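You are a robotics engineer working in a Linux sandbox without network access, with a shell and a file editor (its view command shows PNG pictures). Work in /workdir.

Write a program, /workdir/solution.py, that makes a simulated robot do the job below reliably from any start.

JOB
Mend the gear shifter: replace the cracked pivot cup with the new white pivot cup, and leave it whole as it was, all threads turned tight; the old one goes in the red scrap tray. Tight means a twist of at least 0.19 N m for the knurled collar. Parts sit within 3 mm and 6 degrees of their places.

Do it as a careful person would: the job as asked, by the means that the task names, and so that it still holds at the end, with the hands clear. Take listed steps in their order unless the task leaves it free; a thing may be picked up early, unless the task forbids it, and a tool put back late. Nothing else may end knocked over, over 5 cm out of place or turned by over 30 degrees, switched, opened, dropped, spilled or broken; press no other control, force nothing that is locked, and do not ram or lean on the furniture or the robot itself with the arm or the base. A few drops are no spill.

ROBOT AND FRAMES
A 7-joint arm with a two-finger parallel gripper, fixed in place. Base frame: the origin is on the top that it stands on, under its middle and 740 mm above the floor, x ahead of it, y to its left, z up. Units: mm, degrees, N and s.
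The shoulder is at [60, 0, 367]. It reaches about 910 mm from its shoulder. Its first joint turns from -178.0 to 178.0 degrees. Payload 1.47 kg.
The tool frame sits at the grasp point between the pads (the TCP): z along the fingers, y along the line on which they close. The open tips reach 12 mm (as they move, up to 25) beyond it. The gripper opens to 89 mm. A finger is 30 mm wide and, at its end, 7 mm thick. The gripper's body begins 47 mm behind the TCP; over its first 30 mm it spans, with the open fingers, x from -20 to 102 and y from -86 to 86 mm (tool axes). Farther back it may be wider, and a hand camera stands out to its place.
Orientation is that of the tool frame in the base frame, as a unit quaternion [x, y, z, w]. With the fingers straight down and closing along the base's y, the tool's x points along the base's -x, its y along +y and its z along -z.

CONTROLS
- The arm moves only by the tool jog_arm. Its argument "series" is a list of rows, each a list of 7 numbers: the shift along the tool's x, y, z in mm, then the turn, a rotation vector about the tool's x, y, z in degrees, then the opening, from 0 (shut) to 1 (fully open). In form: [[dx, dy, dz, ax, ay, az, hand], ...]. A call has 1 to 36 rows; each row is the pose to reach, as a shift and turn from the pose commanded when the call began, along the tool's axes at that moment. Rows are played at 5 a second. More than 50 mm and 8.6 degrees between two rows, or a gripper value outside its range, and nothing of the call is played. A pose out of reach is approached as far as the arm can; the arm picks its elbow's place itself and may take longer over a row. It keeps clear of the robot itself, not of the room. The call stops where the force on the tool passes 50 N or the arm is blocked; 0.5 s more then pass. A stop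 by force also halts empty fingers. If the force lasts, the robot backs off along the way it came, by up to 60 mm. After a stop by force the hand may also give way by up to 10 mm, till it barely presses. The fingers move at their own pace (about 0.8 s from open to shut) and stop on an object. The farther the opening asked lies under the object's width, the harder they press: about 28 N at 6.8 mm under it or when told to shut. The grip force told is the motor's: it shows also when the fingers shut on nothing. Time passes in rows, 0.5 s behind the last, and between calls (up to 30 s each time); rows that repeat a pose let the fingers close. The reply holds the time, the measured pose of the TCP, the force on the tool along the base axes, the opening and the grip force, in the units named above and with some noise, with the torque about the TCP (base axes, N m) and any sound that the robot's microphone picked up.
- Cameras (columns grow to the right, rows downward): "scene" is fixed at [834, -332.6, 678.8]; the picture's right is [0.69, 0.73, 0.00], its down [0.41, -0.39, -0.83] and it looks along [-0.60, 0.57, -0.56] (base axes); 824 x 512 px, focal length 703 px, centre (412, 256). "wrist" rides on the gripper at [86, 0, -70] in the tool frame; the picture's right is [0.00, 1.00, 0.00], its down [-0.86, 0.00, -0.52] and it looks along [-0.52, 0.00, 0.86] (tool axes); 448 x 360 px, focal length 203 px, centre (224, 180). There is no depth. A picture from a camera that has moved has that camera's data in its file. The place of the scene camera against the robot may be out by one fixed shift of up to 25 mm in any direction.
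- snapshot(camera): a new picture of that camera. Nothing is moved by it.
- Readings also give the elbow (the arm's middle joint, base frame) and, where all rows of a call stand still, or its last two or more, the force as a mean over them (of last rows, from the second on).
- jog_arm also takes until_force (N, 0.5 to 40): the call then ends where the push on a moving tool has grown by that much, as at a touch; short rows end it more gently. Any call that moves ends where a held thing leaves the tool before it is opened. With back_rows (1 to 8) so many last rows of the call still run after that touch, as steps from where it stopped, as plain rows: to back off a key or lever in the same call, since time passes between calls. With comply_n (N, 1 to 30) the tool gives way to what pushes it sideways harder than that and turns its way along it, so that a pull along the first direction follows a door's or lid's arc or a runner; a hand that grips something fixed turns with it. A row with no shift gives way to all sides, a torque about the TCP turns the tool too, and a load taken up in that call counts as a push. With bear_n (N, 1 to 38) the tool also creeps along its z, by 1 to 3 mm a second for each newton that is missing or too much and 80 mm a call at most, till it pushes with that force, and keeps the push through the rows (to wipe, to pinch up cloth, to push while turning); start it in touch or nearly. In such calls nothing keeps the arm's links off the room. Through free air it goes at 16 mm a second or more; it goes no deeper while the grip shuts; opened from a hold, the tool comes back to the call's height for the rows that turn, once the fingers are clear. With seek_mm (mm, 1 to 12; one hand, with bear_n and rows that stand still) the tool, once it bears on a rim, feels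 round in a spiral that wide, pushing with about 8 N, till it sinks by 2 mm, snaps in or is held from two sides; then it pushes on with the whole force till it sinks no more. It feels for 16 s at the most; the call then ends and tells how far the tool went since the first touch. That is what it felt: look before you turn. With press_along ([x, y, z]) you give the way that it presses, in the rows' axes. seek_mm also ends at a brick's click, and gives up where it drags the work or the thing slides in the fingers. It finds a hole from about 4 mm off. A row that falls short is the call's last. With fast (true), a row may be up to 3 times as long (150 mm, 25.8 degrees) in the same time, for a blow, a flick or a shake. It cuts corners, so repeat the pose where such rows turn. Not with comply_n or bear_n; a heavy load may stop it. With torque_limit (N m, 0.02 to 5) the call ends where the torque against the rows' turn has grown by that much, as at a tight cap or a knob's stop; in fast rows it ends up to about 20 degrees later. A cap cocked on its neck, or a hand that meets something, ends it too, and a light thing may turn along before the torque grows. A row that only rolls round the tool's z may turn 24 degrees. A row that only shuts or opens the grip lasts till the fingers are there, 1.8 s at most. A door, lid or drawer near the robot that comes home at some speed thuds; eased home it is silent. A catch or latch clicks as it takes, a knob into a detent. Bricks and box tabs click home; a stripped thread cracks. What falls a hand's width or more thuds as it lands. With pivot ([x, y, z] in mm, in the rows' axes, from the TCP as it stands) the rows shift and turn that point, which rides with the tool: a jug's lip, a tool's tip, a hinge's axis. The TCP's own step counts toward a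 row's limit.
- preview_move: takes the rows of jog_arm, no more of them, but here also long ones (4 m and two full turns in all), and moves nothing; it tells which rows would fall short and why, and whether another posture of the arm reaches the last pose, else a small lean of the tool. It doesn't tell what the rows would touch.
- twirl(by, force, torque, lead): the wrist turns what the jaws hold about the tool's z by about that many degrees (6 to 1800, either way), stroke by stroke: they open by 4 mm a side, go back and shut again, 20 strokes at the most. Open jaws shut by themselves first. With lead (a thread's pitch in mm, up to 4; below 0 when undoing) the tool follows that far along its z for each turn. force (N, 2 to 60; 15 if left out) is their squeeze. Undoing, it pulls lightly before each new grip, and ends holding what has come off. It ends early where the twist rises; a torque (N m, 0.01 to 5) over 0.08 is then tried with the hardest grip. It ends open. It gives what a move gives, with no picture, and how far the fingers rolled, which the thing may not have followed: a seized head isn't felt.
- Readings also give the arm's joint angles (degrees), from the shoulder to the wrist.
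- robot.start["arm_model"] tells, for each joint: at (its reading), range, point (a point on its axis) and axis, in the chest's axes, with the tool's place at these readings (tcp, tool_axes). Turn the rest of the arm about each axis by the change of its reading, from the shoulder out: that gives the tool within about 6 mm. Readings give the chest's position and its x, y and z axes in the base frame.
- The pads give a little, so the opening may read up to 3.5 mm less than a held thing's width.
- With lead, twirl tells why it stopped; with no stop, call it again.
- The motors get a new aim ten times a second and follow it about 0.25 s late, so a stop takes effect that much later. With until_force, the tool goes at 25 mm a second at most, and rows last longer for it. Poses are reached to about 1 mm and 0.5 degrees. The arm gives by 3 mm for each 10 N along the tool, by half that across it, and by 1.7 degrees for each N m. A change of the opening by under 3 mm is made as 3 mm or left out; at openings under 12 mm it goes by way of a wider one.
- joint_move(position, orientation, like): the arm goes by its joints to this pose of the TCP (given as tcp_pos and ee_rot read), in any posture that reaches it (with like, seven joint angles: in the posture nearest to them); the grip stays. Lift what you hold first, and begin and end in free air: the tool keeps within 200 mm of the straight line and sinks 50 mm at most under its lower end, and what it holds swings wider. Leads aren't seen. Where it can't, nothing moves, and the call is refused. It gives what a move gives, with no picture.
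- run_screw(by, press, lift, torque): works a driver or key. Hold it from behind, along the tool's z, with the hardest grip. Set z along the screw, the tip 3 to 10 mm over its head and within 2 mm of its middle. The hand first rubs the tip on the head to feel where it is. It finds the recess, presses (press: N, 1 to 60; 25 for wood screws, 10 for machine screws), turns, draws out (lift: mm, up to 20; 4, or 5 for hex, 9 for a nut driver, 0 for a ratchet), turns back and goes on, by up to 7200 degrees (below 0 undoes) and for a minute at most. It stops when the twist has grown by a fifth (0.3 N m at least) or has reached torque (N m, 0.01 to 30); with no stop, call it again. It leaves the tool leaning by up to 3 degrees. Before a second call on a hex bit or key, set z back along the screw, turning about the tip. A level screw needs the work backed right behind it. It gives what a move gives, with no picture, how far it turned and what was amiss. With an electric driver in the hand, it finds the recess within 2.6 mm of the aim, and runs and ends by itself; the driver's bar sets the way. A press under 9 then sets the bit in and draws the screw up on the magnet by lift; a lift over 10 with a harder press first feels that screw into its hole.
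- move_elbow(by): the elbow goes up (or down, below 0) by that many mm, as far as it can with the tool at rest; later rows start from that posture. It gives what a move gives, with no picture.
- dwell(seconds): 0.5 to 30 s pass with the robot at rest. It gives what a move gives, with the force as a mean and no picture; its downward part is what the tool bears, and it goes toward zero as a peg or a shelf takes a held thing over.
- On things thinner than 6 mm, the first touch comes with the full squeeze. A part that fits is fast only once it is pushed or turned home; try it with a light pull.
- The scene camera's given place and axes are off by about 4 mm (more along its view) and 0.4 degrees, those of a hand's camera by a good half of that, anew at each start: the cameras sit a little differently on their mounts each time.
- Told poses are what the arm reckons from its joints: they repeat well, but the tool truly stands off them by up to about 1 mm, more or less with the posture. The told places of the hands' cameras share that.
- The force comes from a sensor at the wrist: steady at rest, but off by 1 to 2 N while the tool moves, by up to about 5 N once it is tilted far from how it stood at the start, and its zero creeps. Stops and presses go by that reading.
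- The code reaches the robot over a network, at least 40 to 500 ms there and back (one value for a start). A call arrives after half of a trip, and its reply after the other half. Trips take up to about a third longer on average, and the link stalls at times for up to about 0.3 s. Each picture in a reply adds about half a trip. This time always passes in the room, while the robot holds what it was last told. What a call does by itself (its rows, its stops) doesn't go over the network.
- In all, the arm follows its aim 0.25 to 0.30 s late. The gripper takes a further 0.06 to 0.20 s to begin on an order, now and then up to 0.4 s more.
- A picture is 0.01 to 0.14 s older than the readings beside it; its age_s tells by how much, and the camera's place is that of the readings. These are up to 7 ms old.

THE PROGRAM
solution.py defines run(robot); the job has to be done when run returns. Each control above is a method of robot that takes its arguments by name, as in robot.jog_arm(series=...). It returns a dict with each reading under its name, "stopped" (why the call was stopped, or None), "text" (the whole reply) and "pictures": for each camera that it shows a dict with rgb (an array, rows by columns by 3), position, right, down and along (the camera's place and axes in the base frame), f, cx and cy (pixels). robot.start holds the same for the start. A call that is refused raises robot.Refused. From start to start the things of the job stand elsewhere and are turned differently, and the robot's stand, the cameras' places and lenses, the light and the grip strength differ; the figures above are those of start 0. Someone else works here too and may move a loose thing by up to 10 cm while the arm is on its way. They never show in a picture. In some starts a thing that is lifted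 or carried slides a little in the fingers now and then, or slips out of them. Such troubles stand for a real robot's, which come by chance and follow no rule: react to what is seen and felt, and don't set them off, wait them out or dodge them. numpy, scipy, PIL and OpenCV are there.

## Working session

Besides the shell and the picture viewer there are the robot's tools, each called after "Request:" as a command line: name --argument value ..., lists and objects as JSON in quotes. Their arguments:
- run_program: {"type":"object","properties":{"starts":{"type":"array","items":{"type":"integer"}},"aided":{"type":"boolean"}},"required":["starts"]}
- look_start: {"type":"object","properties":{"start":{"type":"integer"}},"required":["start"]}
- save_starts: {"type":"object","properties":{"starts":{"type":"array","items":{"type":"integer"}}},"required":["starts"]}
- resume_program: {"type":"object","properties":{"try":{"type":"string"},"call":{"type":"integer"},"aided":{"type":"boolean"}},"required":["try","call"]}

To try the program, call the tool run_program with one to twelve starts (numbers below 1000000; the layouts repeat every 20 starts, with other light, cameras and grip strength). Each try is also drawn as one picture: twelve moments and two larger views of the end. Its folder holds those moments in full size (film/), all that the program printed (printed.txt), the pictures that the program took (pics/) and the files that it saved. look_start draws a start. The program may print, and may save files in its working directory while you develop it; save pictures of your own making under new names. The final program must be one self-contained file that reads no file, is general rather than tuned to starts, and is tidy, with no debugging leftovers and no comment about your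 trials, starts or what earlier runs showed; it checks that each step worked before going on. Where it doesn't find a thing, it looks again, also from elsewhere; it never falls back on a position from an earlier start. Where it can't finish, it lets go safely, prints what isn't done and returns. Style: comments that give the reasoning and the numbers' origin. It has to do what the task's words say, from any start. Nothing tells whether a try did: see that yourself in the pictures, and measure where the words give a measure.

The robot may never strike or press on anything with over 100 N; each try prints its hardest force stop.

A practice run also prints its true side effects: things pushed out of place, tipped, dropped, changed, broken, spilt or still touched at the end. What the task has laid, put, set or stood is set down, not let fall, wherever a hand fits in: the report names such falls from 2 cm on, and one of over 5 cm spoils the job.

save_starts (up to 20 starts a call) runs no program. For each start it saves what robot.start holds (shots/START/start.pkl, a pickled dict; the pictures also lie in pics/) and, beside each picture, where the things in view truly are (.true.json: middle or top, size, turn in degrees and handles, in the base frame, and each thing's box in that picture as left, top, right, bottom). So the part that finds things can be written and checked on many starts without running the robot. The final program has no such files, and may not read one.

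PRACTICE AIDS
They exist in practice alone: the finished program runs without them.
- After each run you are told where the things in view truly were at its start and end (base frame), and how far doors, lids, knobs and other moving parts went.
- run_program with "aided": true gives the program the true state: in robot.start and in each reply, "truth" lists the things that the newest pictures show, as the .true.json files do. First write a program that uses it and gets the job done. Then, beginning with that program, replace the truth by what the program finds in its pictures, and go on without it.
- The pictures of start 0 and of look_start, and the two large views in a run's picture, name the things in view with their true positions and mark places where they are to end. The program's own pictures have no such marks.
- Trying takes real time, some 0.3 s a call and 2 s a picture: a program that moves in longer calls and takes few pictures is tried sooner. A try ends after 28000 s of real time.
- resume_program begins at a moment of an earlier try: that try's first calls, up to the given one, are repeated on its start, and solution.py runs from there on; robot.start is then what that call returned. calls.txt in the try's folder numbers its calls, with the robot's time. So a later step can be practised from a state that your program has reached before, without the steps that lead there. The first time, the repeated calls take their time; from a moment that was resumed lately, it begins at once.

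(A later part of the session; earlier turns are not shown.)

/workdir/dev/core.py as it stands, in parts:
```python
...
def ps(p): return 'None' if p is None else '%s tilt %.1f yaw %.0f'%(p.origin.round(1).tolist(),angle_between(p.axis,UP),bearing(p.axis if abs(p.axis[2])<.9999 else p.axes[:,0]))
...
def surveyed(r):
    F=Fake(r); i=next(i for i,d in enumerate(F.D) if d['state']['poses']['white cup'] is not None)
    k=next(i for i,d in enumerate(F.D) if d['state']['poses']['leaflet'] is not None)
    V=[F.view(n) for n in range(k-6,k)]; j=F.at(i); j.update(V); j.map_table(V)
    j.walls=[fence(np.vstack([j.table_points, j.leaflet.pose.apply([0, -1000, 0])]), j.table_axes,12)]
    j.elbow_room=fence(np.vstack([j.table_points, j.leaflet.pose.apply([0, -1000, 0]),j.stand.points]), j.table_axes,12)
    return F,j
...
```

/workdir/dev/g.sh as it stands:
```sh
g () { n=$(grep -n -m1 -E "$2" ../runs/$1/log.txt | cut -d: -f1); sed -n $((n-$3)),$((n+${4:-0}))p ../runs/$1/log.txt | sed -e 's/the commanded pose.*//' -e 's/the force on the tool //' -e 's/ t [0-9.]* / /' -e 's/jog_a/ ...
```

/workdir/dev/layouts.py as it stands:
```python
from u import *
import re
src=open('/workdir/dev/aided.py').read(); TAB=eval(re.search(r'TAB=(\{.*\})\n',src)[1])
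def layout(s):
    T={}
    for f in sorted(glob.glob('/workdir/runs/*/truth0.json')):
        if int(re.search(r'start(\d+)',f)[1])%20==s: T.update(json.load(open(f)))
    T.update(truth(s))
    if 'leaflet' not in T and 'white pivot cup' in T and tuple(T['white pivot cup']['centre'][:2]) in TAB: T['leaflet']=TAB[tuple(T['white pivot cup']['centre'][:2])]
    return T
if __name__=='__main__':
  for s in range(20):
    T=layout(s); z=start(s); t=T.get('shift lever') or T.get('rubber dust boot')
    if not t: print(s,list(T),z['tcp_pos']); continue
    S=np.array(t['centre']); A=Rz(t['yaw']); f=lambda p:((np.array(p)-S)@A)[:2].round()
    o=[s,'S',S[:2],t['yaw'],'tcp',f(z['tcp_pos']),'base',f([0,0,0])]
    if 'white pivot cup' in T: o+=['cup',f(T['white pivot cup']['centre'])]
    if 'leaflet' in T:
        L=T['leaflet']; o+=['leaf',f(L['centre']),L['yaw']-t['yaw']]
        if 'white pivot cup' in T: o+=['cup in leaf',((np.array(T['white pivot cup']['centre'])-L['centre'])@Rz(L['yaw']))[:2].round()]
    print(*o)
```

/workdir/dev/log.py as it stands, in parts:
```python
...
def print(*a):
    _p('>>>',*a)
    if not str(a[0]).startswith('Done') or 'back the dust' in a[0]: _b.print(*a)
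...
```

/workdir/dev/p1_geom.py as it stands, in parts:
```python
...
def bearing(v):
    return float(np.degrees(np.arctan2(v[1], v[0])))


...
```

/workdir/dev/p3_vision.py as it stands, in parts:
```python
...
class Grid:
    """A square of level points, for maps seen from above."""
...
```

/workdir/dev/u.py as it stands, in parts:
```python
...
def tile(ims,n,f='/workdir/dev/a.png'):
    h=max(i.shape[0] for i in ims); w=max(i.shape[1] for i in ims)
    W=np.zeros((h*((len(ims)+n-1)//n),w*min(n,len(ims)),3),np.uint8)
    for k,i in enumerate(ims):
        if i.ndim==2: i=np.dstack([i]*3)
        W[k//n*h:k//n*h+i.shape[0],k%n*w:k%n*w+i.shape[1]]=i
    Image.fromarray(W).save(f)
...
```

View /workdir/runs/024_start168/film.png

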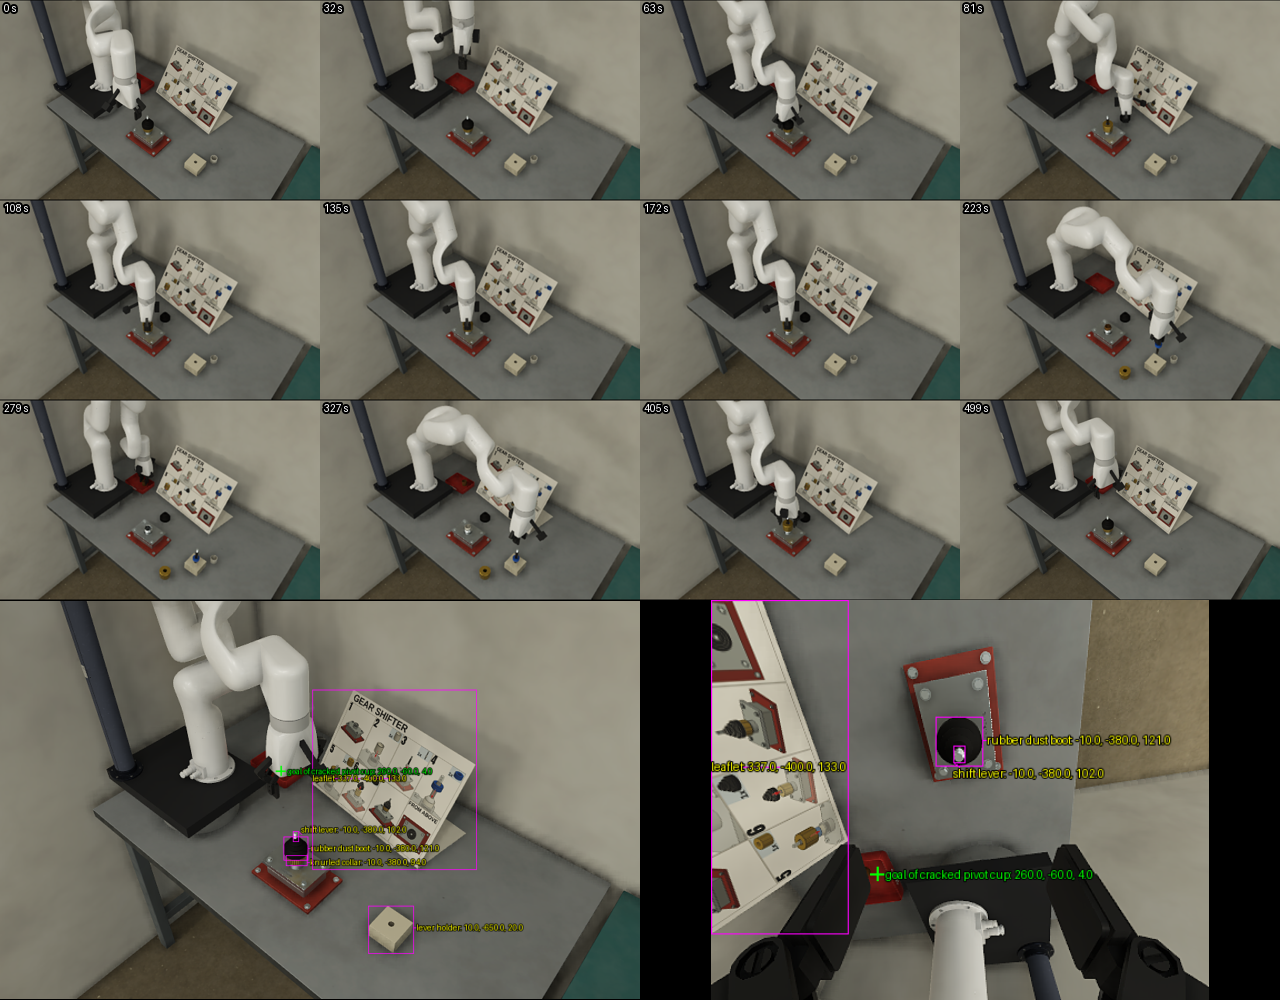

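```bash
cd /workdir/dev && . ./g.sh; grep -E "PLAN|>>>" ../runs/024_start169/log.txt | head -20 | cut -c1-120; g 024_start167 REFUSED 8 8; cat > t23.py <<'E'
from core import *
ims=[]
for r in sys.argv[1:]:
    F,j=surveyed(r); print(r,bearing(j.table_axes[:,0]),(j.table_points@j.table_axes).min(0),(j.table_points@j.table_axes).max(0),ps(j.leaflet.pose))
    im=np.zeros((400,400,3),np.uint8); G=Grid([200,0],1000,5).points[:400,:400]
    im[j.walls[0](G)>0]=(60,0,0); im[j.table_edge(G)>0]=(0,60,0)
    for p in j.table_points: im[int((p[1]+1000)/5)%400,int((p[0]+800)/5)%400]=200
    ims.append(im[::-1])
tile(ims,3)
E
python3 t23.py 024_start169 019_start109 024_start167
```

```text
   PLAN [480.0, 0.0] tight 0 0.0s
   PLAN [480.0, 0.0] tight 0 0.0s
   PLAN [480.0, 200.0] tight 62 0.5s
>>> Done: find the shifter, the white cup and the tray.
   PLAN ([330.4, 40.3, 126.0], 'roll 0', [0.0, 0.0, 0.0]) tight 0 0.1s
   PLAN [217.0, 100.0] tight 29 2.4s
   PLAN ([475.6, 198.6, 26.0], 'roll 0', [0.0, 0.0, 0.0]) tight 0 0.1s
   PLAN [217.0, -200.0] tight 2 0.9s
>>> Done: take off the dust boot.
   PLAN ([330.4, 40.3, 123.0], 'roll 0', [0.0, 0.0, 0.0]) tight 0 0.1s
   PLAN [217.0, 0.0] tight 26 1.5s
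   PLAN ([335.6, 218.6, 47.0], 'roll 0', [0.0, 0.0, 0.0]) tight 0 0.1s
   PLAN [238.0, 0.0] tight 41 2.3s
>>> Done: unscrew the collar.
   PLAN ([330.4, 40.3, 142.5], 'roll 0', [0.0, 0.0, 0.0]) tight 16 0.6s
   PLAN [217.0, 100.0] tight 27 2.3s
   PLAN ([600.7, 60.7, 109.0], 'roll 0', [0.0, 0.0, 0.0]) tight 0 0.1s
   PLAN ([600.7, 60.7, 109.0], 'roll 0', [0.0, 0.0, 0.0]) tight 0 0.1s
   PLAN [245.0, 100.0] tight 45 2.1s
>>> Done: lift out the lever with its seat ring.
   PLAN [288.0, 0.0] tight 1 0.3s
#193   [786.9, -149.3, 219.3] yaw 107 lean -0 33 F [0.4, -0.3, -0.8] w 51.1 0.2 q [-1, 55, -5, 59, -32, 58, 84]
#194   [758.8, -154.7, 289.1] yaw 104 lean 0 30 F [0.6, -0.1, -0.2] w 51.1 0.1 q [-2, 46, -4, 63, -28, 64, 83]
#195   [616.5, -182.7, 288.6] yaw 84 lean 0 16 F [0.9, -0.2, -0.4] w 51.1 0.1 q [-11, 22, -2, 95, -17, 61, 92]
#196   [474.8, -210.0, 288.1] yaw 61 lean 0 1 F [0.6, -0.2, -0.8] w 51.1 0.0 q [-20, 1, -7, 122, -1, 56, 93]
#197   [332.2, -237.5, 287.8] yaw 32 lean 0 -14 F [0.5, -0.1, -0.6] w 51.1 0.1 q [-30, -21, -17, 146, 9, 52, 96]
#198 joint  [332.7, -237.5, 288.5] yaw 32 lean -0 -14 F [0.6, -0.4, -0.6] w 51.1 0.0 q [-47, -20, -1, 145, 16, 54, 91]
#199   [219.4, -259.4, 288.2] yaw 3 lean 0 -25 F [0.6, 0.0, -0.5] w 51.1 0.1 q [-60, -38, -13, 160, 20, 51, 94]
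#200 joint_move REFUSED it found no way there; nothing moved
#201   [219.5, -260.1, 102.7] yaw 3 lean -0 -25 F [0.6, -0.1, -0.3] w 51.1 0.0 q [-33, 3, -30, 161, 77, 25, 40]
#202 snap 28 wrist
   FIT white cup 1 views [226.7, -254.9, 0.0] tilt 0.0 yaw 0 q 0.70
#203   [218.5, -254.9, 102.7] yaw 3 lean -0 -25 F [0.8, -0.3, -0.4] w 51.1 0.2 q [-33, 2, -30, 162, 78, 24, 40]
#204  {'until_force': 4} [218.5, -255.2, 43.2] yaw 3 lean -0 -25 F [0.6, -0.3, -0.5] w 51.1 0.0 q [-35, 21, -27, 155, 100, 32, 20]
#205 snap 29 wrist
   FIT white cup 1 views [228.8, -254.5, 0.0] tilt 0.0 yaw 0 q 0.47
#206   [218.4, -255.1, 103.2] yaw 3 lean -0 -25 F [0.7, 0.0, -0.7] w 51.1 0.0 q [-33, 2, -30, 162, 77, 24, 40]
024_start169 90.0 [-151.4 -920.6    0. ] [538.6 105.   70. ] [338.9, 417.9, 0.0] tilt 0.0 yaw 1
019_start109 90.0 [-152.5 -920.9    0. ] [537.5 105.   70. ] [339.0, 415.4, 0.0] tilt 0.0 yaw 1
024_start167 0.3580939471721649 [-122.48 -391.54    0.  ] [1072.97  304.48   70.  ] [485.7, -267.9, 0.0] tilt 0.0 yaw -178
```

Request:
run_program --starts '[172,173,174,175,176,177,178,179,180,181,182,183]'

```text
start 172: the program ran to its end; ended at 583 s after 260 calls; force stops 0; side effects: none; picture: runs/025_start172/film.png
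truly, at the start (base frame, mm): white pivot cup middle [516.0, 22.0, 15.0], turned -66.0 degrees; shift lever middle [330.0, -10.0, 102.0], turned 0.0 degrees; rubber dust boot middle [330.0, -10.0, 121.0], turned 0.0 degrees; knurled collar middle [330.0, -10.0, 94.0], turned 0.0 degrees; leaflet middle [454.0, 305.0, 133.0], turned -10.0 degrees; lever holder middle [600.0, 10.0, 20.0], turned 0.0 degrees
truly, at the end (base frame, mm): shift lever middle [330.0, -10.0, 102.0], turned 0.0 degrees; rubber dust boot middle [330.0, -10.0, 121.0], turned 1.0 degrees; knurled collar middle [330.0, -10.0, 94.0], turned -132.0 degrees; lever holder middle [600.0, 10.0, 20.0], turned 0.0 degrees; leaflet middle [454.0, 305.0, 133.0], turned -10.0 degrees
Done: put back the dust boot.
cpu 19 snaps 35

start 173: the program ran to its end; ended at 505 s after 258 calls; force stops 0; side effects: none; picture: runs/025_start173/film.png
truly, at the start (base frame, mm): white pivot cup middle [543.0, 165.0, 15.0], turned 179.0 degrees; shift lever middle [380.0, 40.0, 102.0], turned 0.0 degrees; rubber dust boot middle [380.0, 40.0, 121.0], turned 0.0 degrees; knurled collar middle [380.0, 40.0, 94.0], turned 0.0 degrees; lever holder middle [650.0, 60.0, 20.0], turned 0.0 degrees; leaflet middle [505.0, 341.0, 133.0], turned -6.0 degrees
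truly, at the end (base frame, mm): shift lever middle [380.0, 40.0, 102.0], turned 0.0 degrees; rubber dust boot middle [380.0, 40.0, 121.0], turned 1.0 degrees; knurled collar middle [380.0, 40.0, 94.0], turned -130.0 degrees; cracked pivot cup middle [59.0, 312.0, 19.0], turned 81.0 degrees; scrap top [60.0, 310.0, 4.0], turned 0.0 degrees; leaflet middle [505.0, 341.0, 133.0], turned -6.0 degrees; lever holder middle [650.0, 60.0, 20.0], turned 0.0 degrees
Done: put back the dust boot.
cpu 15 snaps 35

start 174: the program ran to its end; ended at 583 s after 289 calls; force stops 0; side effects: none; picture: runs/025_start174/film.png
truly, at the start (base frame, mm): white pivot cup middle [739.0, -33.0, 15.0], turned 51.0 degrees; shift lever middle [262.0, -134.0, 102.0], turned -45.0 degrees; rubber dust boot middle [262.0, -134.0, 121.0], turned -45.0 degrees; knurled collar middle [262.0, -134.0, 94.0], turned -45.0 degrees; scrap top [226.0, 283.0, 4.0], turned -45.0 degrees; lever holder middle [467.0, -311.0, 20.0], turned -45.0 degrees
truly, at the end (base frame, mm): shift lever middle [262.0, -135.0, 102.0], turned -45.0 degrees; rubber dust boot middle [261.0, -134.0, 121.0], turned -46.0 degrees; knurled collar middle [262.0, -134.0, 94.0], turned -175.0 degrees; cracked pivot cup middle [243.0, 270.0, 19.0], turned 44.0 degrees; scrap top [226.0, 283.0, 4.0], turned -45.0 degrees; leaflet middle [493.0, 88.0, 133.0], turned -42.0 degrees; lever holder middle [467.0, -311.0, 20.0], turned -45.0 degrees
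Done: put back the dust boot.
cpu 27 snaps 38

start 175: the program ran to its end; ended at 633 s after 299 calls; force stops 0; side effects: none; picture: runs/025_start175/film.png
truly, at the start (base frame, mm): white pivot cup middle [267.0, 132.0, 15.0], turned -78.0 degrees; shift lever middle [255.0, 410.0, 102.0], turned -135.0 degrees; rubber dust boot middle [255.0, 410.0, 121.0], turned -135.0 degrees; knurled collar middle [255.0, 410.0, 94.0], turned -135.0 degrees; scrap top [672.0, 445.0, 4.0], turned -135.0 degrees; lever holder middle [78.0, 205.0, 20.0], turned -135.0 degrees
truly, at the end (base frame, mm): shift lever middle [255.0, 410.0, 102.0], turned -134.0 degrees; rubber dust boot middle [255.0, 410.0, 121.0], turned -134.0 degrees; knurled collar middle [255.0, 410.0, 94.0], turned 94.0 degrees; lever holder middle [78.0, 205.0, 20.0], turned -135.0 degrees; leaflet middle [499.0, 172.0, 133.0], turned -134.0 degrees
Done: put back the dust boot.
cpu 28 snaps 46

start 176: the program ran to its end; ended at 544 s after 257 calls; force stops 0; side effects: none; picture: runs/025_start176/film.png
truly, at the start (base frame, mm): white pivot cup middle [95.0, -614.0, 15.0], turned 98.0 degrees; shift lever middle [-10.0, -380.0, 102.0], turned -90.0 degrees; rubber dust boot middle [-10.0, -380.0, 121.0], turned -90.0 degrees; knurled collar middle [-10.0, -380.0, 94.0], turned -90.0 degrees; scrap top [260.0, -60.0, 4.0], turned -90.0 degrees; leaflet middle [310.0, -400.0, 133.0], turned -99.0 degrees; lever holder middle [10.0, -650.0, 20.0], turned -90.0 degrees
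truly, at the end (base frame, mm): shift lever middle [-10.0, -380.0, 102.0], turned -90.0 degrees; rubber dust boot middle [-10.0, -380.0, 121.0], turned -92.0 degrees; knurled collar middle [-10.0, -380.0, 94.0], turned 136.0 degrees; cracked pivot cup middle [278.0, -82.0, 19.0], turned 18.0 degrees; scrap top [260.0, -60.0, 4.0], turned -90.0 degrees; leaflet middle [310.0, -400.0, 133.0], turned -99.0 degrees; lever holder middle [10.0, -650.0, 20.0], turned -90.0 degrees
Done: put back the dust boot.
cpu 20 snaps 35

start 177: the program ran to its end; ended at 686 s after 355 calls; force stops 0; side effects: none; picture: runs/025_start177/film.png
truly, at the start (base frame, mm): white pivot cup middle [-6.0, -284.0, 15.0], turned 104.0 degrees; shift lever middle [481.0, -184.0, 102.0], turned 135.0 degrees; rubber dust boot middle [481.0, -184.0, 121.0], turned 135.0 degrees; knurled collar middle [481.0, -184.0, 94.0], turned 135.0 degrees; scrap top [516.0, -601.0, 4.0], turned 135.0 degrees; lever holder middle [276.0, -7.0, 20.0], turned 135.0 degrees
truly, at the end (base frame, mm): shift lever middle [481.0, -184.0, 102.0], turned 135.0 degrees; rubber dust boot middle [481.0, -184.0, 121.0], turned 135.0 degrees; knurled collar middle [481.0, -184.0, 94.0], turned 3.0 degrees; cracked pivot cup middle [486.0, -571.0, 19.0], turned 105.0 degrees; scrap top [516.0, -601.0, 4.0], turned 135.0 degrees; lever holder middle [276.0, -7.0, 20.0], turned 135.0 degrees; leaflet middle [210.0, -443.0, 133.0], turned 132.0 degrees
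Attempt 1 failed: the hand has no room there.
Done: put back the dust boot.
cpu 52 snaps 52

start 178: the program ran to its end; ended at 487 s after 251 calls; force stops 0; side effects: none; picture: runs/025_start178/film.png
truly, at the start (base frame, mm): white pivot cup middle [376.0, 209.0, 15.0], turned 114.0 degrees; shift lever middle [380.0, 90.0, 102.0], turned 0.0 degrees; rubber dust boot middle [380.0, 90.0, 121.0], turned 0.0 degrees; knurled collar middle [380.0, 90.0, 94.0], turned 0.0 degrees; scrap top [60.0, 360.0, 4.0], turned 0.0 degrees; lever holder middle [650.0, 110.0, 20.0], turned 0.0 degrees
truly, at the end (base frame, mm): shift lever middle [380.0, 90.0, 102.0], turned 1.0 degrees; rubber dust boot middle [380.0, 90.0, 121.0], turned 0.0 degrees; knurled collar middle [380.0, 90.0, 94.0], turned -131.0 degrees; cracked pivot cup middle [60.0, 362.0, 19.0], turned 74.0 degrees; scrap top [60.0, 360.0, 4.0], turned 0.0 degrees; leaflet middle [506.0, 388.0, 133.0], turned 14.0 degrees; lever holder middle [650.0, 110.0, 20.0], turned 0.0 degrees
Done: put back the dust boot.
cpu 15 snaps 35

start 179: the program ran to its end; ended at 520 s after 250 calls; force stops 0; side effects: none; picture: runs/025_start179/film.png
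truly, at the start (base frame, mm): white pivot cup middle [606.0, 244.0, 15.0], turned -68.0 degrees; shift lever middle [380.0, 90.0, 102.0], turned 0.0 degrees; rubber dust boot middle [380.0, 90.0, 121.0], turned 0.0 degrees; knurled collar middle [380.0, 90.0, 94.0], turned 0.0 degrees; scrap top [60.0, 360.0, 4.0], turned 0.0 degrees
truly, at the end (base frame, mm): shift lever middle [380.0, 90.0, 102.0], turned 2.0 degrees; rubber dust boot middle [380.0, 90.0, 121.0], turned -1.0 degrees; knurled collar middle [380.0, 90.0, 94.0], turned -134.0 degrees; cracked pivot cup middle [59.0, 362.0, 19.0], turned 74.0 degrees; scrap top [60.0, 360.0, 4.0], turned 0.0 degrees; lever holder middle [650.0, 110.0, 20.0], turned 0.0 degrees; leaflet middle [464.0, 439.0, 133.0], turned 0.0 degrees
Done: put back the dust boot.
cpu 15 snaps 35

start 180: the program ran to its end; ended at 477 s after 253 calls; force stops 0; side effects: none; picture: runs/025_start180/film.png
truly, at the start (base frame, mm): white pivot cup middle [530.0, 184.0, 15.0], turned -166.0 degrees; shift lever middle [380.0, 90.0, 102.0], turned 0.0 degrees; rubber dust boot middle [380.0, 90.0, 121.0], turned 0.0 degrees; knurled collar middle [380.0, 90.0, 94.0], turned 0.0 degrees; scrap top [60.0, 360.0, 4.0], turned 0.0 degrees; leaflet middle [381.0, 419.0, 133.0], turned -1.0 degrees; red scrap tray middle [60.0, 360.0, 15.0], turned 0.0 degrees
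truly, at the end (base frame, mm): shift lever middle [380.0, 90.0, 102.0], turned 4.0 degrees; rubber dust boot middle [380.0, 90.0, 121.0], turned -1.0 degrees; knurled collar middle [380.0, 90.0, 94.0], turned -131.0 degrees; cracked pivot cup middle [59.0, 362.0, 19.0], turned 74.0 degrees; scrap top [60.0, 360.0, 4.0], turned 0.0 degrees; leaflet middle [381.0, 419.0, 133.0], turned -1.0 degrees; lever holder middle [650.0, 110.0, 20.0], turned 0.0 degrees
Done: put back the dust boot.
cpu 14 snaps 35

start 181: the program ran to its end; ended at 562 s after 255 calls; force stops 0; side effects: none; picture: runs/025_start181/film.png
truly, at the start (base frame, mm): white pivot cup middle [471.0, 189.0, 15.0], turned 19.0 degrees; shift lever middle [330.0, 90.0, 102.0], turned 0.0 degrees; rubber dust boot middle [330.0, 90.0, 121.0], turned 0.0 degrees; knurled collar middle [330.0, 90.0, 94.0], turned 0.0 degrees; scrap top [10.0, 360.0, 4.0], turned 0.0 degrees; lever holder middle [600.0, 110.0, 20.0], turned 0.0 degrees
truly, at the end (base frame, mm): shift lever middle [330.0, 90.0, 102.0], turned 2.0 degrees; rubber dust boot middle [330.0, 90.0, 121.0], turned 0.0 degrees; knurled collar middle [330.0, 90.0, 94.0], turned -131.0 degrees; cracked pivot cup middle [9.0, 363.0, 19.0], turned 79.0 degrees; scrap top [10.0, 360.0, 4.0], turned 0.0 degrees; leaflet middle [458.0, 348.0, 133.0], turned 5.0 degrees; lever holder middle [600.0, 110.0, 20.0], turned 0.0 degrees
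Done: put back the dust boot.
cpu 30 snaps 35

start 182: the program ran to its end; ended at 780 s after 425 calls; force stops 0; side effects: none; picture: runs/025_start182/film.png
truly, at the start (base frame, mm): white pivot cup middle [541.0, 140.0, 15.0], turned 7.0 degrees; shift lever middle [380.0, 40.0, 102.0], turned 0.0 degrees; rubber dust boot middle [380.0, 40.0, 121.0], turned 0.0 degrees; knurled collar middle [380.0, 40.0, 94.0], turned 0.0 degrees; scrap top [60.0, 310.0, 4.0], turned 0.0 degrees; leaflet middle [420.0, 420.0, 133.0], turned -2.0 degrees
truly, at the end (base frame, mm): shift lever middle [380.0, 40.0, 102.0], turned 1.0 degrees; rubber dust boot middle [380.0, 40.0, 121.0], turned 2.0 degrees; knurled collar middle [380.0, 40.0, 94.0], turned -71.0 degrees; cracked pivot cup middle [59.0, 313.0, 19.0], turned 82.0 degrees; scrap top [60.0, 310.0, 4.0], turned 0.0 degrees; lever holder middle [650.0, 60.0, 20.0], turned 0.0 degrees; leaflet middle [420.0, 420.0, 133.0], turned -2.0 degrees
Attempt 1 failed: the part slipped out of the fingers.
Attempt 1 failed: the part slipped out of the fingers.
Done: put back the dust boot.
cpu 41 snaps 70

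start 183: the program ran to its end; ended at 497 s after 256 calls; force stops 0; side effects: none; picture: runs/025_start183/film.png
truly, at the start (base frame, mm): white pivot cup middle [670.0, -259.0, 15.0], turned 41.0 degrees; shift lever middle [262.0, -134.0, 102.0], turned -45.0 degrees; rubber dust boot middle [262.0, -134.0, 121.0], turned -45.0 degrees; knurled collar middle [262.0, -134.0, 94.0], turned -45.0 degrees; scrap top [226.0, 283.0, 4.0], turned -45.0 degrees; lever holder middle [467.0, -311.0, 20.0], turned -45.0 degrees
truly, at the end (base frame, mm): shift lever middle [261.0, -134.0, 102.0], turned -45.0 degrees; rubber dust boot middle [261.0, -134.0, 121.0], turned -47.0 degrees; knurled collar middle [262.0, -134.0, 94.0], turned -177.0 degrees; cracked pivot cup middle [227.0, 285.0, 19.0], turned 49.0 degrees; scrap top [226.0, 283.0, 4.0], turned -45.0 degrees; leaflet middle [510.0, 3.0, 133.0], turned -49.0 degrees; lever holder middle [467.0, -311.0, 20.0], turned -45.0 degrees
Done: put back the dust boot.
cpu 17 snaps 35
```

```bash
cd /workdir/dev; python3 sum.py 025 | cut -c1-200 | grep -v "^("; python3 drops.py 025 | grep -B1 REAL; grep -l -E "leant on|hardest" ../runs/025*/log.txt
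```

```text
025_start172 steps 9 Tz 0.32 F 7 gaps 5:16 | seek5
025_start173 steps 9 Tz 0.32 F 2 gaps | straighten0
025_start174 steps 9 Tz 0.32 F 7 gaps 4:17 5:36 | seek5
025_start175 steps 9 Tz 0.33 F 3 gaps 4:57 | search3:lever search5:white cup
025_start176 steps 9 Tz 0.31 F 7 gaps 4:23 | seek5
025_start177 steps 9 Tz 0.35 F 3 gaps 4:46 5:15 5:58 | straighten0 search3:lever search5:white cup [5 the hand has no room there.] [5 D it found no way there; nothing moved] [5 D it found no way there
025_start178 steps 9 Tz 0.31 F 7 gaps | seek5
025_start179 steps 9 Tz 0.31 F 3 gaps |
025_start180 steps 9 Tz 0.32 F 4 gaps |
025_start181 steps 9 Tz 0.33 F 5 gaps 0:46 3:27 6:27 7:21 |
025_start182 steps 9 Tz -0.05 0.32 F 3 gaps 8:15 | search5:white cup [7 the part slipped out of the fingers.] search7:collar search7:collar [8 the part slipped out of the fingers.] search8:dust boot s
025_start183 steps 9 Tz 0.33 F 2 gaps |
025_start182
   #228 s39 collar REAL | T - | True [549.4, 119.4, 26.0] tilt 90.3 yaw -36 | insp 2 | ok
   #351 s55 dust boot REAL | T - | True [271.3, 242.6, 31.9] tilt 121.5 yaw 40 | insp 2 | ok
```

```bash
cd /workdir/dev && cat build.sh && wc -l p*.py && cat p1_geom.py p2_arm.py
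```

```text
#!/bin/bash
cd /workdir/dev; cat p1_geom.py p2_arm.py p3_vision.py p4_place.py p5_job.py "$@" > ../solution.py; python3 -m py_compile ../solution.py; wc -l ../solution.py
  151 p1_geom.py
  244 p2_arm.py
  467 p3_vision.py
  433 p4_place.py
  383 p5_job.py
    9 probe.py
 1687 total
"""Mend the gear shifter: swap the cracked pivot cup for the new white one.

Units are mm, degrees and N; places are in the robot's base frame unless a name says otherwise.
"""
import copy

import cv2
import numpy as np
from scipy import ndimage
from scipy.optimize import minimize
from scipy.spatial.transform import Rotation

UP = np.array([0.0, 0.0, 1.0])
FINGERS_DOWN = np.diag([-1.0, 1.0, -1.0])


class Failed(Exception):
    """An attempt at a step went wrong; the message says how."""


class NoRoom(Failed):
    """None of the hand poses or ways that were weighed is both clear and in reach."""


# ------------------------------------------------------------------------------------- geometry

def turn(vector):
    """Rotation matrix of a rotation vector in degrees."""
    return cv2.Rodrigues(np.radians(np.asarray(vector, float)))[0]


def turn_vector(matrix):
    return Rotation.from_matrix(matrix).as_rotvec(degrees=True)


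def about_z(angle):
    return turn([0, 0, angle])


def turn_between(a, b):
    """The shortest rotation that takes the unit vector a to the unit vector b."""
    cross = np.cross(a, b)
    sine = np.linalg.norm(cross)
    if sine < 1e-9:
        return np.eye(3) if a @ b > 0 else turn([180, 0, 0])
    return turn(cross / sine * np.degrees(np.arctan2(sine, a @ b)))


def unit(v):
    return v / np.maximum(np.linalg.norm(v, axis=-1, keepdims=True), 1e-9)


def bearing(v):
    return float(np.degrees(np.arctan2(v[1], v[0])))


def heading(angle):
    return about_z(angle)[:, 0]


def wrap(angle):
    return (angle + 180) % 360 - 180


def at_height(point, z):
    return np.array([point[0], point[1], z], float)


def flat_distance(a, b):
    return float(np.hypot(a[0] - b[0], a[1] - b[1]))


def hand_axes(yaw, lean=0.0):
    """Fingers down, turned about the vertical, then leaning about the line on which they close."""
    return about_z(yaw) @ FINGERS_DOWN @ turn([0, lean, 0])


def yaw_and_lean(axes):
    """Inverse of hand_axes; the lean is a rotation vector in the upright tool's axes."""
    upright = turn_between(axes[:, 2], -UP) @ axes
    return bearing(-upright[:, 0]), turn_vector(upright.T @ axes)


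def ramp(value, zero, one):
    return np.clip((value - zero) / (one - zero), 0, 1)


class Pose:
    """A place and three axes (the matrix's columns)."""

    def __init__(self, origin, axes=np.eye(3)):
        self.origin, self.axes = np.array(origin, float), axes
        self.axis = axes[:, 2]

    def apply(self, points):
        return np.asarray(points) @ self.axes.T + self.origin

    def local(self, points):
        return (points - self.origin) @ self.axes

    def __matmul__(self, other):
        return Pose(self.apply(other.origin), self.axes @ other.axes)

    def inverse(self):
        return Pose(-self.origin @ self.axes, self.axes.T)

    def shifted(self, shift):
        return Pose(self.origin + shift, self.axes)

    def raised(self, height):
        return self.shifted(height * UP)

    def turned(self, rotation, pivot):
        return Pose(pivot + rotation @ (self.origin - pivot), rotation @ self.axes)


# Obstacles are functions from points to their distance (below zero inside).

def box(centre, half, axes=np.eye(3)):
    centre, half = np.array(centre, float), np.array(half, float)

    def distance(points):
        d = np.abs((points - centre) @ axes) - half
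        return np.linalg.norm(np.maximum(d, 0), axis=-1) + np.minimum(d.max(axis=-1), 0)
    return distance


def cylinder(foot, axis, radius, length):
    centre = np.array(foot, float) + axis * length / 2

    def distance(points):
        along = (points - centre) @ axis
        across = np.linalg.norm(points - centre - along[..., None] * axis, axis=-1)
        d = np.stack([across - radius, np.abs(along) - length / 2], -1)
        return np.linalg.norm(np.maximum(d, 0), axis=-1) + np.minimum(d.max(axis=-1), 0)
    return distance


def distance_to(obstacles, points):
    return np.min([obstacle(points) for obstacle in obstacles], axis=0)


def table_top(points):
    return points[..., 2]


def box_skin(low, high, spacing=20):
    """Points spread over the faces of a box."""
    ticks = [np.linspace(a, b, int(np.ceil((b - a) / spacing)) + 1) for a, b in zip(low, high)]
    grid = np.stack(np.meshgrid(*ticks), -1).reshape(-1, 3)
    return grid[(np.isclose(grid, low) | np.isclose(grid, high)).any(axis=1)]


# ------------------------------------------------------------------------------------ the robot

FULL_OPENING = 89.0
SHOULDER = np.array([60.0, 0.0, 367.0])
WRIST, WRIST_REACH = [0, 0, -275], 725      # in tool axes, and from the shoulder: by the arm's model
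ELBOW_RADIUS = 78
ROLLS = range(-150, 151, 15)    # the last joint ends at 175; the rest is for the elbow's own drift


def finger_reach(opening):
    """How far the tips stand beyond the TCP; felt by touching the table at these openings."""
    return float(np.interp(opening, [12, 30, 45, 57, 75, 89], [25.9, 25.7, 24.4, 22.8, 18.5, 13.1]))


def hand_boxes(opening):
    """Fingers, knuckles, body, side box, camera and its bracket as (low, high) in tool axes."""
    half, tip = opening / 2, finger_reach(opening)
    side = [((-15, half, tip - 18), (15, half + 8, tip)),
            ((-16, half, tip - 50), (16, half + 18, tip - 18)),
            ((-20, half, -90), (20, 62 + 0.27 * opening, -42))]
    mirrored = [((lo[0], -hi[1], lo[2]), (hi[0], -lo[1], hi[2])) for lo, hi in side]
    return side + mirrored + [((-20, -40, -77), (20, 40, -47)), ((-40, -62, -170), (40, 62, -77)),
                              ((-64, -22, -135), (-40, 22, -77)), ((68, -22, -100), (110, 22, -58)),
                              ((40, -10, -130), (80, 10, -85))]


def hand_skin(opening):
    return np.vstack([box_skin(low, high) for low, high in hand_boxes(opening)])


def hand_pose(place, roll, lean=0.0):
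    """The roll is the hand's yaw against the arm's plane, counted like the last joint."""
    return Pose(place, hand_axes(bearing(place - SHOULDER) + 180 - roll, lean))


def roll_of(pose):
    return wrap(bearing(pose.origin - SHOULDER) + 180 - yaw_and_lean(pose.axes)[0])


def overhead(pose, height):
    """That pose at another height, drawn in toward the shoulder where the arm would be too short."""
    pose = Pose(at_height(pose.origin, height), pose.axes)
    wrist = pose.apply(WRIST) - SHOULDER
    excess = np.hypot(*wrist[:2]) - np.sqrt(max((WRIST_REACH - 20) ** 2 - wrist[2] ** 2, 0))
    return pose.shifted(-max(excess, 0) * heading(bearing(wrist)))


def in_easy_reach(place, height):
    """The nearest point at that height where the upright hand can roll all round and the elbow
    stays over the robot's own stand."""
    radius = np.clip(flat_distance(place, SHOULDER), 340, 580)
    return at_height(SHOULDER + radius * heading(bearing(place - SHOULDER)), height)


def fractions(rows):
    count = max(int(np.ceil(rows)), 1)
    return np.arange(1, count + 1) / count


def between(start, end, step=30.0):
    """Poses on a straight way, at most `step` mm and 8 degrees (one row) apart."""
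    shift, rotation = end.origin - start.origin, turn_vector(start.axes.T @ end.axes)
    return [Pose(start.origin + k * shift, start.axes @ turn(k * rotation))
            for k in fractions(max(np.linalg.norm(shift) / step, np.linalg.norm(rotation) / 8))]


def through(stations):
    return [pose for start, end in zip(stations, stations[1:]) for pose in between(start, end)]


class Kinematics:
    """The arm's joints, from the model that the robot reports."""

    def __init__(self, start):
        model, chest = start["arm_model"], np.array(start["chest position"])
        self.zero = np.array(model["at"])
        self.low, self.high = np.array(model["range"]).T
        self.points = np.array(model["point"] + [model["tcp"]]) + chest
        self.axes = unit(np.array(model["axis"]))
        self.tool = Rotation.from_matrix(np.array(model["tool_axes"]).T).as_matrix()

    def forward(self, joints):
        """Points on the joints' axes (last: the TCP), those axes, and the tool's axes."""
        points, axes, tool = self.points.copy(), self.axes.copy(), self.tool
        for i, change in enumerate(joints - self.zero):
            r = turn(axes[i] * change)
            points[i + 1:] = (points[i + 1:] - points[i]) @ r.T + points[i]
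            axes[i + 1:] = axes[i + 1:] @ r.T
            tool = r @ tool
        return points, axes, tool

    def solve(self, pose):
        """Joints for a pose, with the elbow up; None if the arm can't take it with some leeway."""
        if np.linalg.norm(pose.apply(WRIST) - SHOULDER) > WRIST_REACH:
            return None
        azimuth, roll = bearing(pose.origin - SHOULDER), roll_of(pose)
        for swing in (0, 80, -80):
            joints = self._descend(np.array([azimuth, 10, 0, 130, swing, 40, roll - swing]), pose)
            if joints is not None and self.leeway(joints) > 0:
                return joints
        return None

    def _descend(self, joints, pose):
        radian = 200                                    # mm that weigh as much as one radian
        give = np.array([1, 1, 0.1, 1, 1, 1, 1])        # a stiff third joint keeps the elbow up
        for _ in range(40):
            points, axes, tool = self.forward(joints)
            error = np.r_[pose.origin - points[-1], radian * cv2.Rodrigues(pose.axes @ tool.T)[0].ravel()]
            if np.linalg.norm(error) < 0.5:
                return joints
            jacobian = np.hstack([np.cross(axes, points[-1] - points[:-1]), radian * axes]).T
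            weighted = jacobian * give
            step = np.degrees(weighted.T @ np.linalg.solve(weighted @ jacobian.T + 30 * np.eye(6), error))
            joints = joints + step * min(1, 20 / max(np.abs(step).max(), 1e-9))
        return None

    def leeway(self, joints):
        """How far a posture is from trouble, roughly in mm of the hand's travel: from a joint's
        end, and from an elbow or wrist that has swung over, which no jog brings back."""
        to_end = np.minimum(joints - self.low, self.high - joints).min()
        wrist_bend = min(joints[5], joints[5] * np.cos(np.radians(joints[4])))
        return min(5 * (to_end - 1), 2 * (wrist_bend + 20), 135 - abs(joints[4]), 90 - abs(joints[2]))

    def elbow(self, joints):
        return self.forward(joints)[0][2]

    def forearm(self, joints):
        """Centres and radii of balls that cover the forearm and the wrist."""
        points, axes, _ = self.forward(joints)
        centres = np.vstack([points[4] - np.outer([180, 120, 60, 0], axes[4]),
                             points[6] - np.outer([97, 48, 0], axes[6])])
        return centres, np.array([60, 60, 65, 62, 50, 48, 46])


class Arm:
    """The controls. `pose` is measured; `aim` is the commanded pose, from which a jog's rows start."""

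    def __init__(self, robot):
        self.robot = robot
        self.held_width = None
        self._read(robot.start)
        self.aim, self.opening = self.pose, self.width

    def _read(self, reply):
        self.pose = Pose(reply["tcp_pos"], Rotation.from_quat(reply["ee_rot"]).as_matrix())
        self.height = self.pose.origin[2]
        self.joints = np.array(reply["joint angles"])
        self.twist = reply["wrist_torque"][2]
        self.width, self.squeeze = reply["grip_width"], reply["grip_force"]
        return reply["stopped"] or ""

    def _check_hold(self):
        """Emptied fingers either fall shut or reach their opening and stop pressing."""
        if self.held_width is not None and (self.width < 0.5 * self.held_width or self.squeeze < 1):
            self.held_width = None
            raise Failed("the part slipped out of the fingers")

    def _play(self, poses, make_up=True, **options):
        rows, rotation, start = [], np.zeros(3), self.aim
        for pose in poses:
            short = turn_vector(start.axes.T @ pose.axes)
            rotation = min(short, short - 360 * unit(short), key=lambda r: np.linalg.norm(r - rotation))
            rows.append(np.r_[start.local(pose.origin), rotation, self.opening / FULL_OPENING].tolist())
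        stopped = self._read(self.robot.jog_arm(series=rows, **options))
        felt = "asked" in stopped or "bear_n" in options

        # The reason for a stop also says where the commanded pose now is.
        self.aim = poses[-1]
        if "row's line" in stopped:
            way = unit(self.aim.origin - start.origin)
            self.aim = self.aim.shifted(way * ((self.pose.origin - self.aim.origin) @ way))
        miss = np.linalg.norm(self.aim.origin - self.pose.origin)
        astray = miss > 6 or np.linalg.norm(turn_vector(self.aim.axes.T @ self.pose.axes)) > 4
        if astray or "bear_n" in options or "measured one" in stopped:
            self.aim = self.pose

        if "left the tool" in stopped and self.held_width is None:
            stopped = ""                                # a soft part gave way as the fingers shut
        if (stopped or astray) and not felt:
            if make_up and not stopped and miss < 15:
                return self._play(between(self.aim, poses[-1], 5), False, **options)
            if make_up and "blocked" in stopped:
                self._retreat([start] + poses)
            self.rest()
            raise Failed(f"the arm fell short ({stopped or 'out of reach'})")
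        self._check_hold()
        return felt

    def _retreat(self, way):
        """Go back a little along a way that was blocked, so that nothing stays pressed."""
        here = np.argmin([np.linalg.norm(pose.origin - self.pose.origin) for pose in way])
        self._play(between(self.aim, way[max(here - 2, 0)], 10), False)

    def follow(self, poses, **options):
        """Go through poses a row apart. True if a touch or twist that was asked for ended it."""
        return any(self._play(poses[first:first + 36], **options) for first in range(0, len(poses), 36))

    def line(self, pose, step=30.0, **options):
        return self.follow(between(self.aim, pose, step), **options)

    def to_height(self, z, **options):
        return self.line(self.aim.raised(z - self.aim.origin[2]), **options)

    def roll(self):
        return self.joints[6] + wrap(roll_of(self.aim) - self.joints[6])

    def roll_to(self, roll, lead=0.0, **options):
        """Turn about the fingers (clockwise for a growing roll), advancing `lead` mm a turn."""
        angle = roll - self.roll()
        return self.follow([self.aim @ Pose([0, 0, lead * k * angle / 360], about_z(k * angle))
                            for k in fractions(abs(angle) / 20)], **options)

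    def set_posture(self, pose, joints):
        """Go by the joints. False if the robot refuses, as it does where there is little room."""
        try:
            reply = self.robot.joint_move(position=pose.origin.tolist(), like=joints.tolist(),
                                          orientation=Rotation.from_matrix(pose.axes).as_quat().tolist())
        except self.robot.Refused:
            return False
        stopped = self._read(reply)
        self.aim = self.pose if stopped else pose
        if stopped:
            self.rest()
            raise Failed(f"the arm fell short ({stopped})")
        self._check_hold()
        return True

    def set_opening(self, opening):
        self.held_width = None
        self.opening = opening
        self._play([self.aim] * 2)

    def grip(self, width):
        """Shut the fingers; true if they stopped on something of about that width."""
        self.set_opening(0.0)
        if 0.65 * width < self.width < width + 7 and self.squeeze > 1:      # pads and rubber give
            self.held_width = self.width
        return self.held_width is not None

    def rest(self, seconds=1.0):
        self._read(self.robot.dwell(seconds=seconds))
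        self._check_hold()
```

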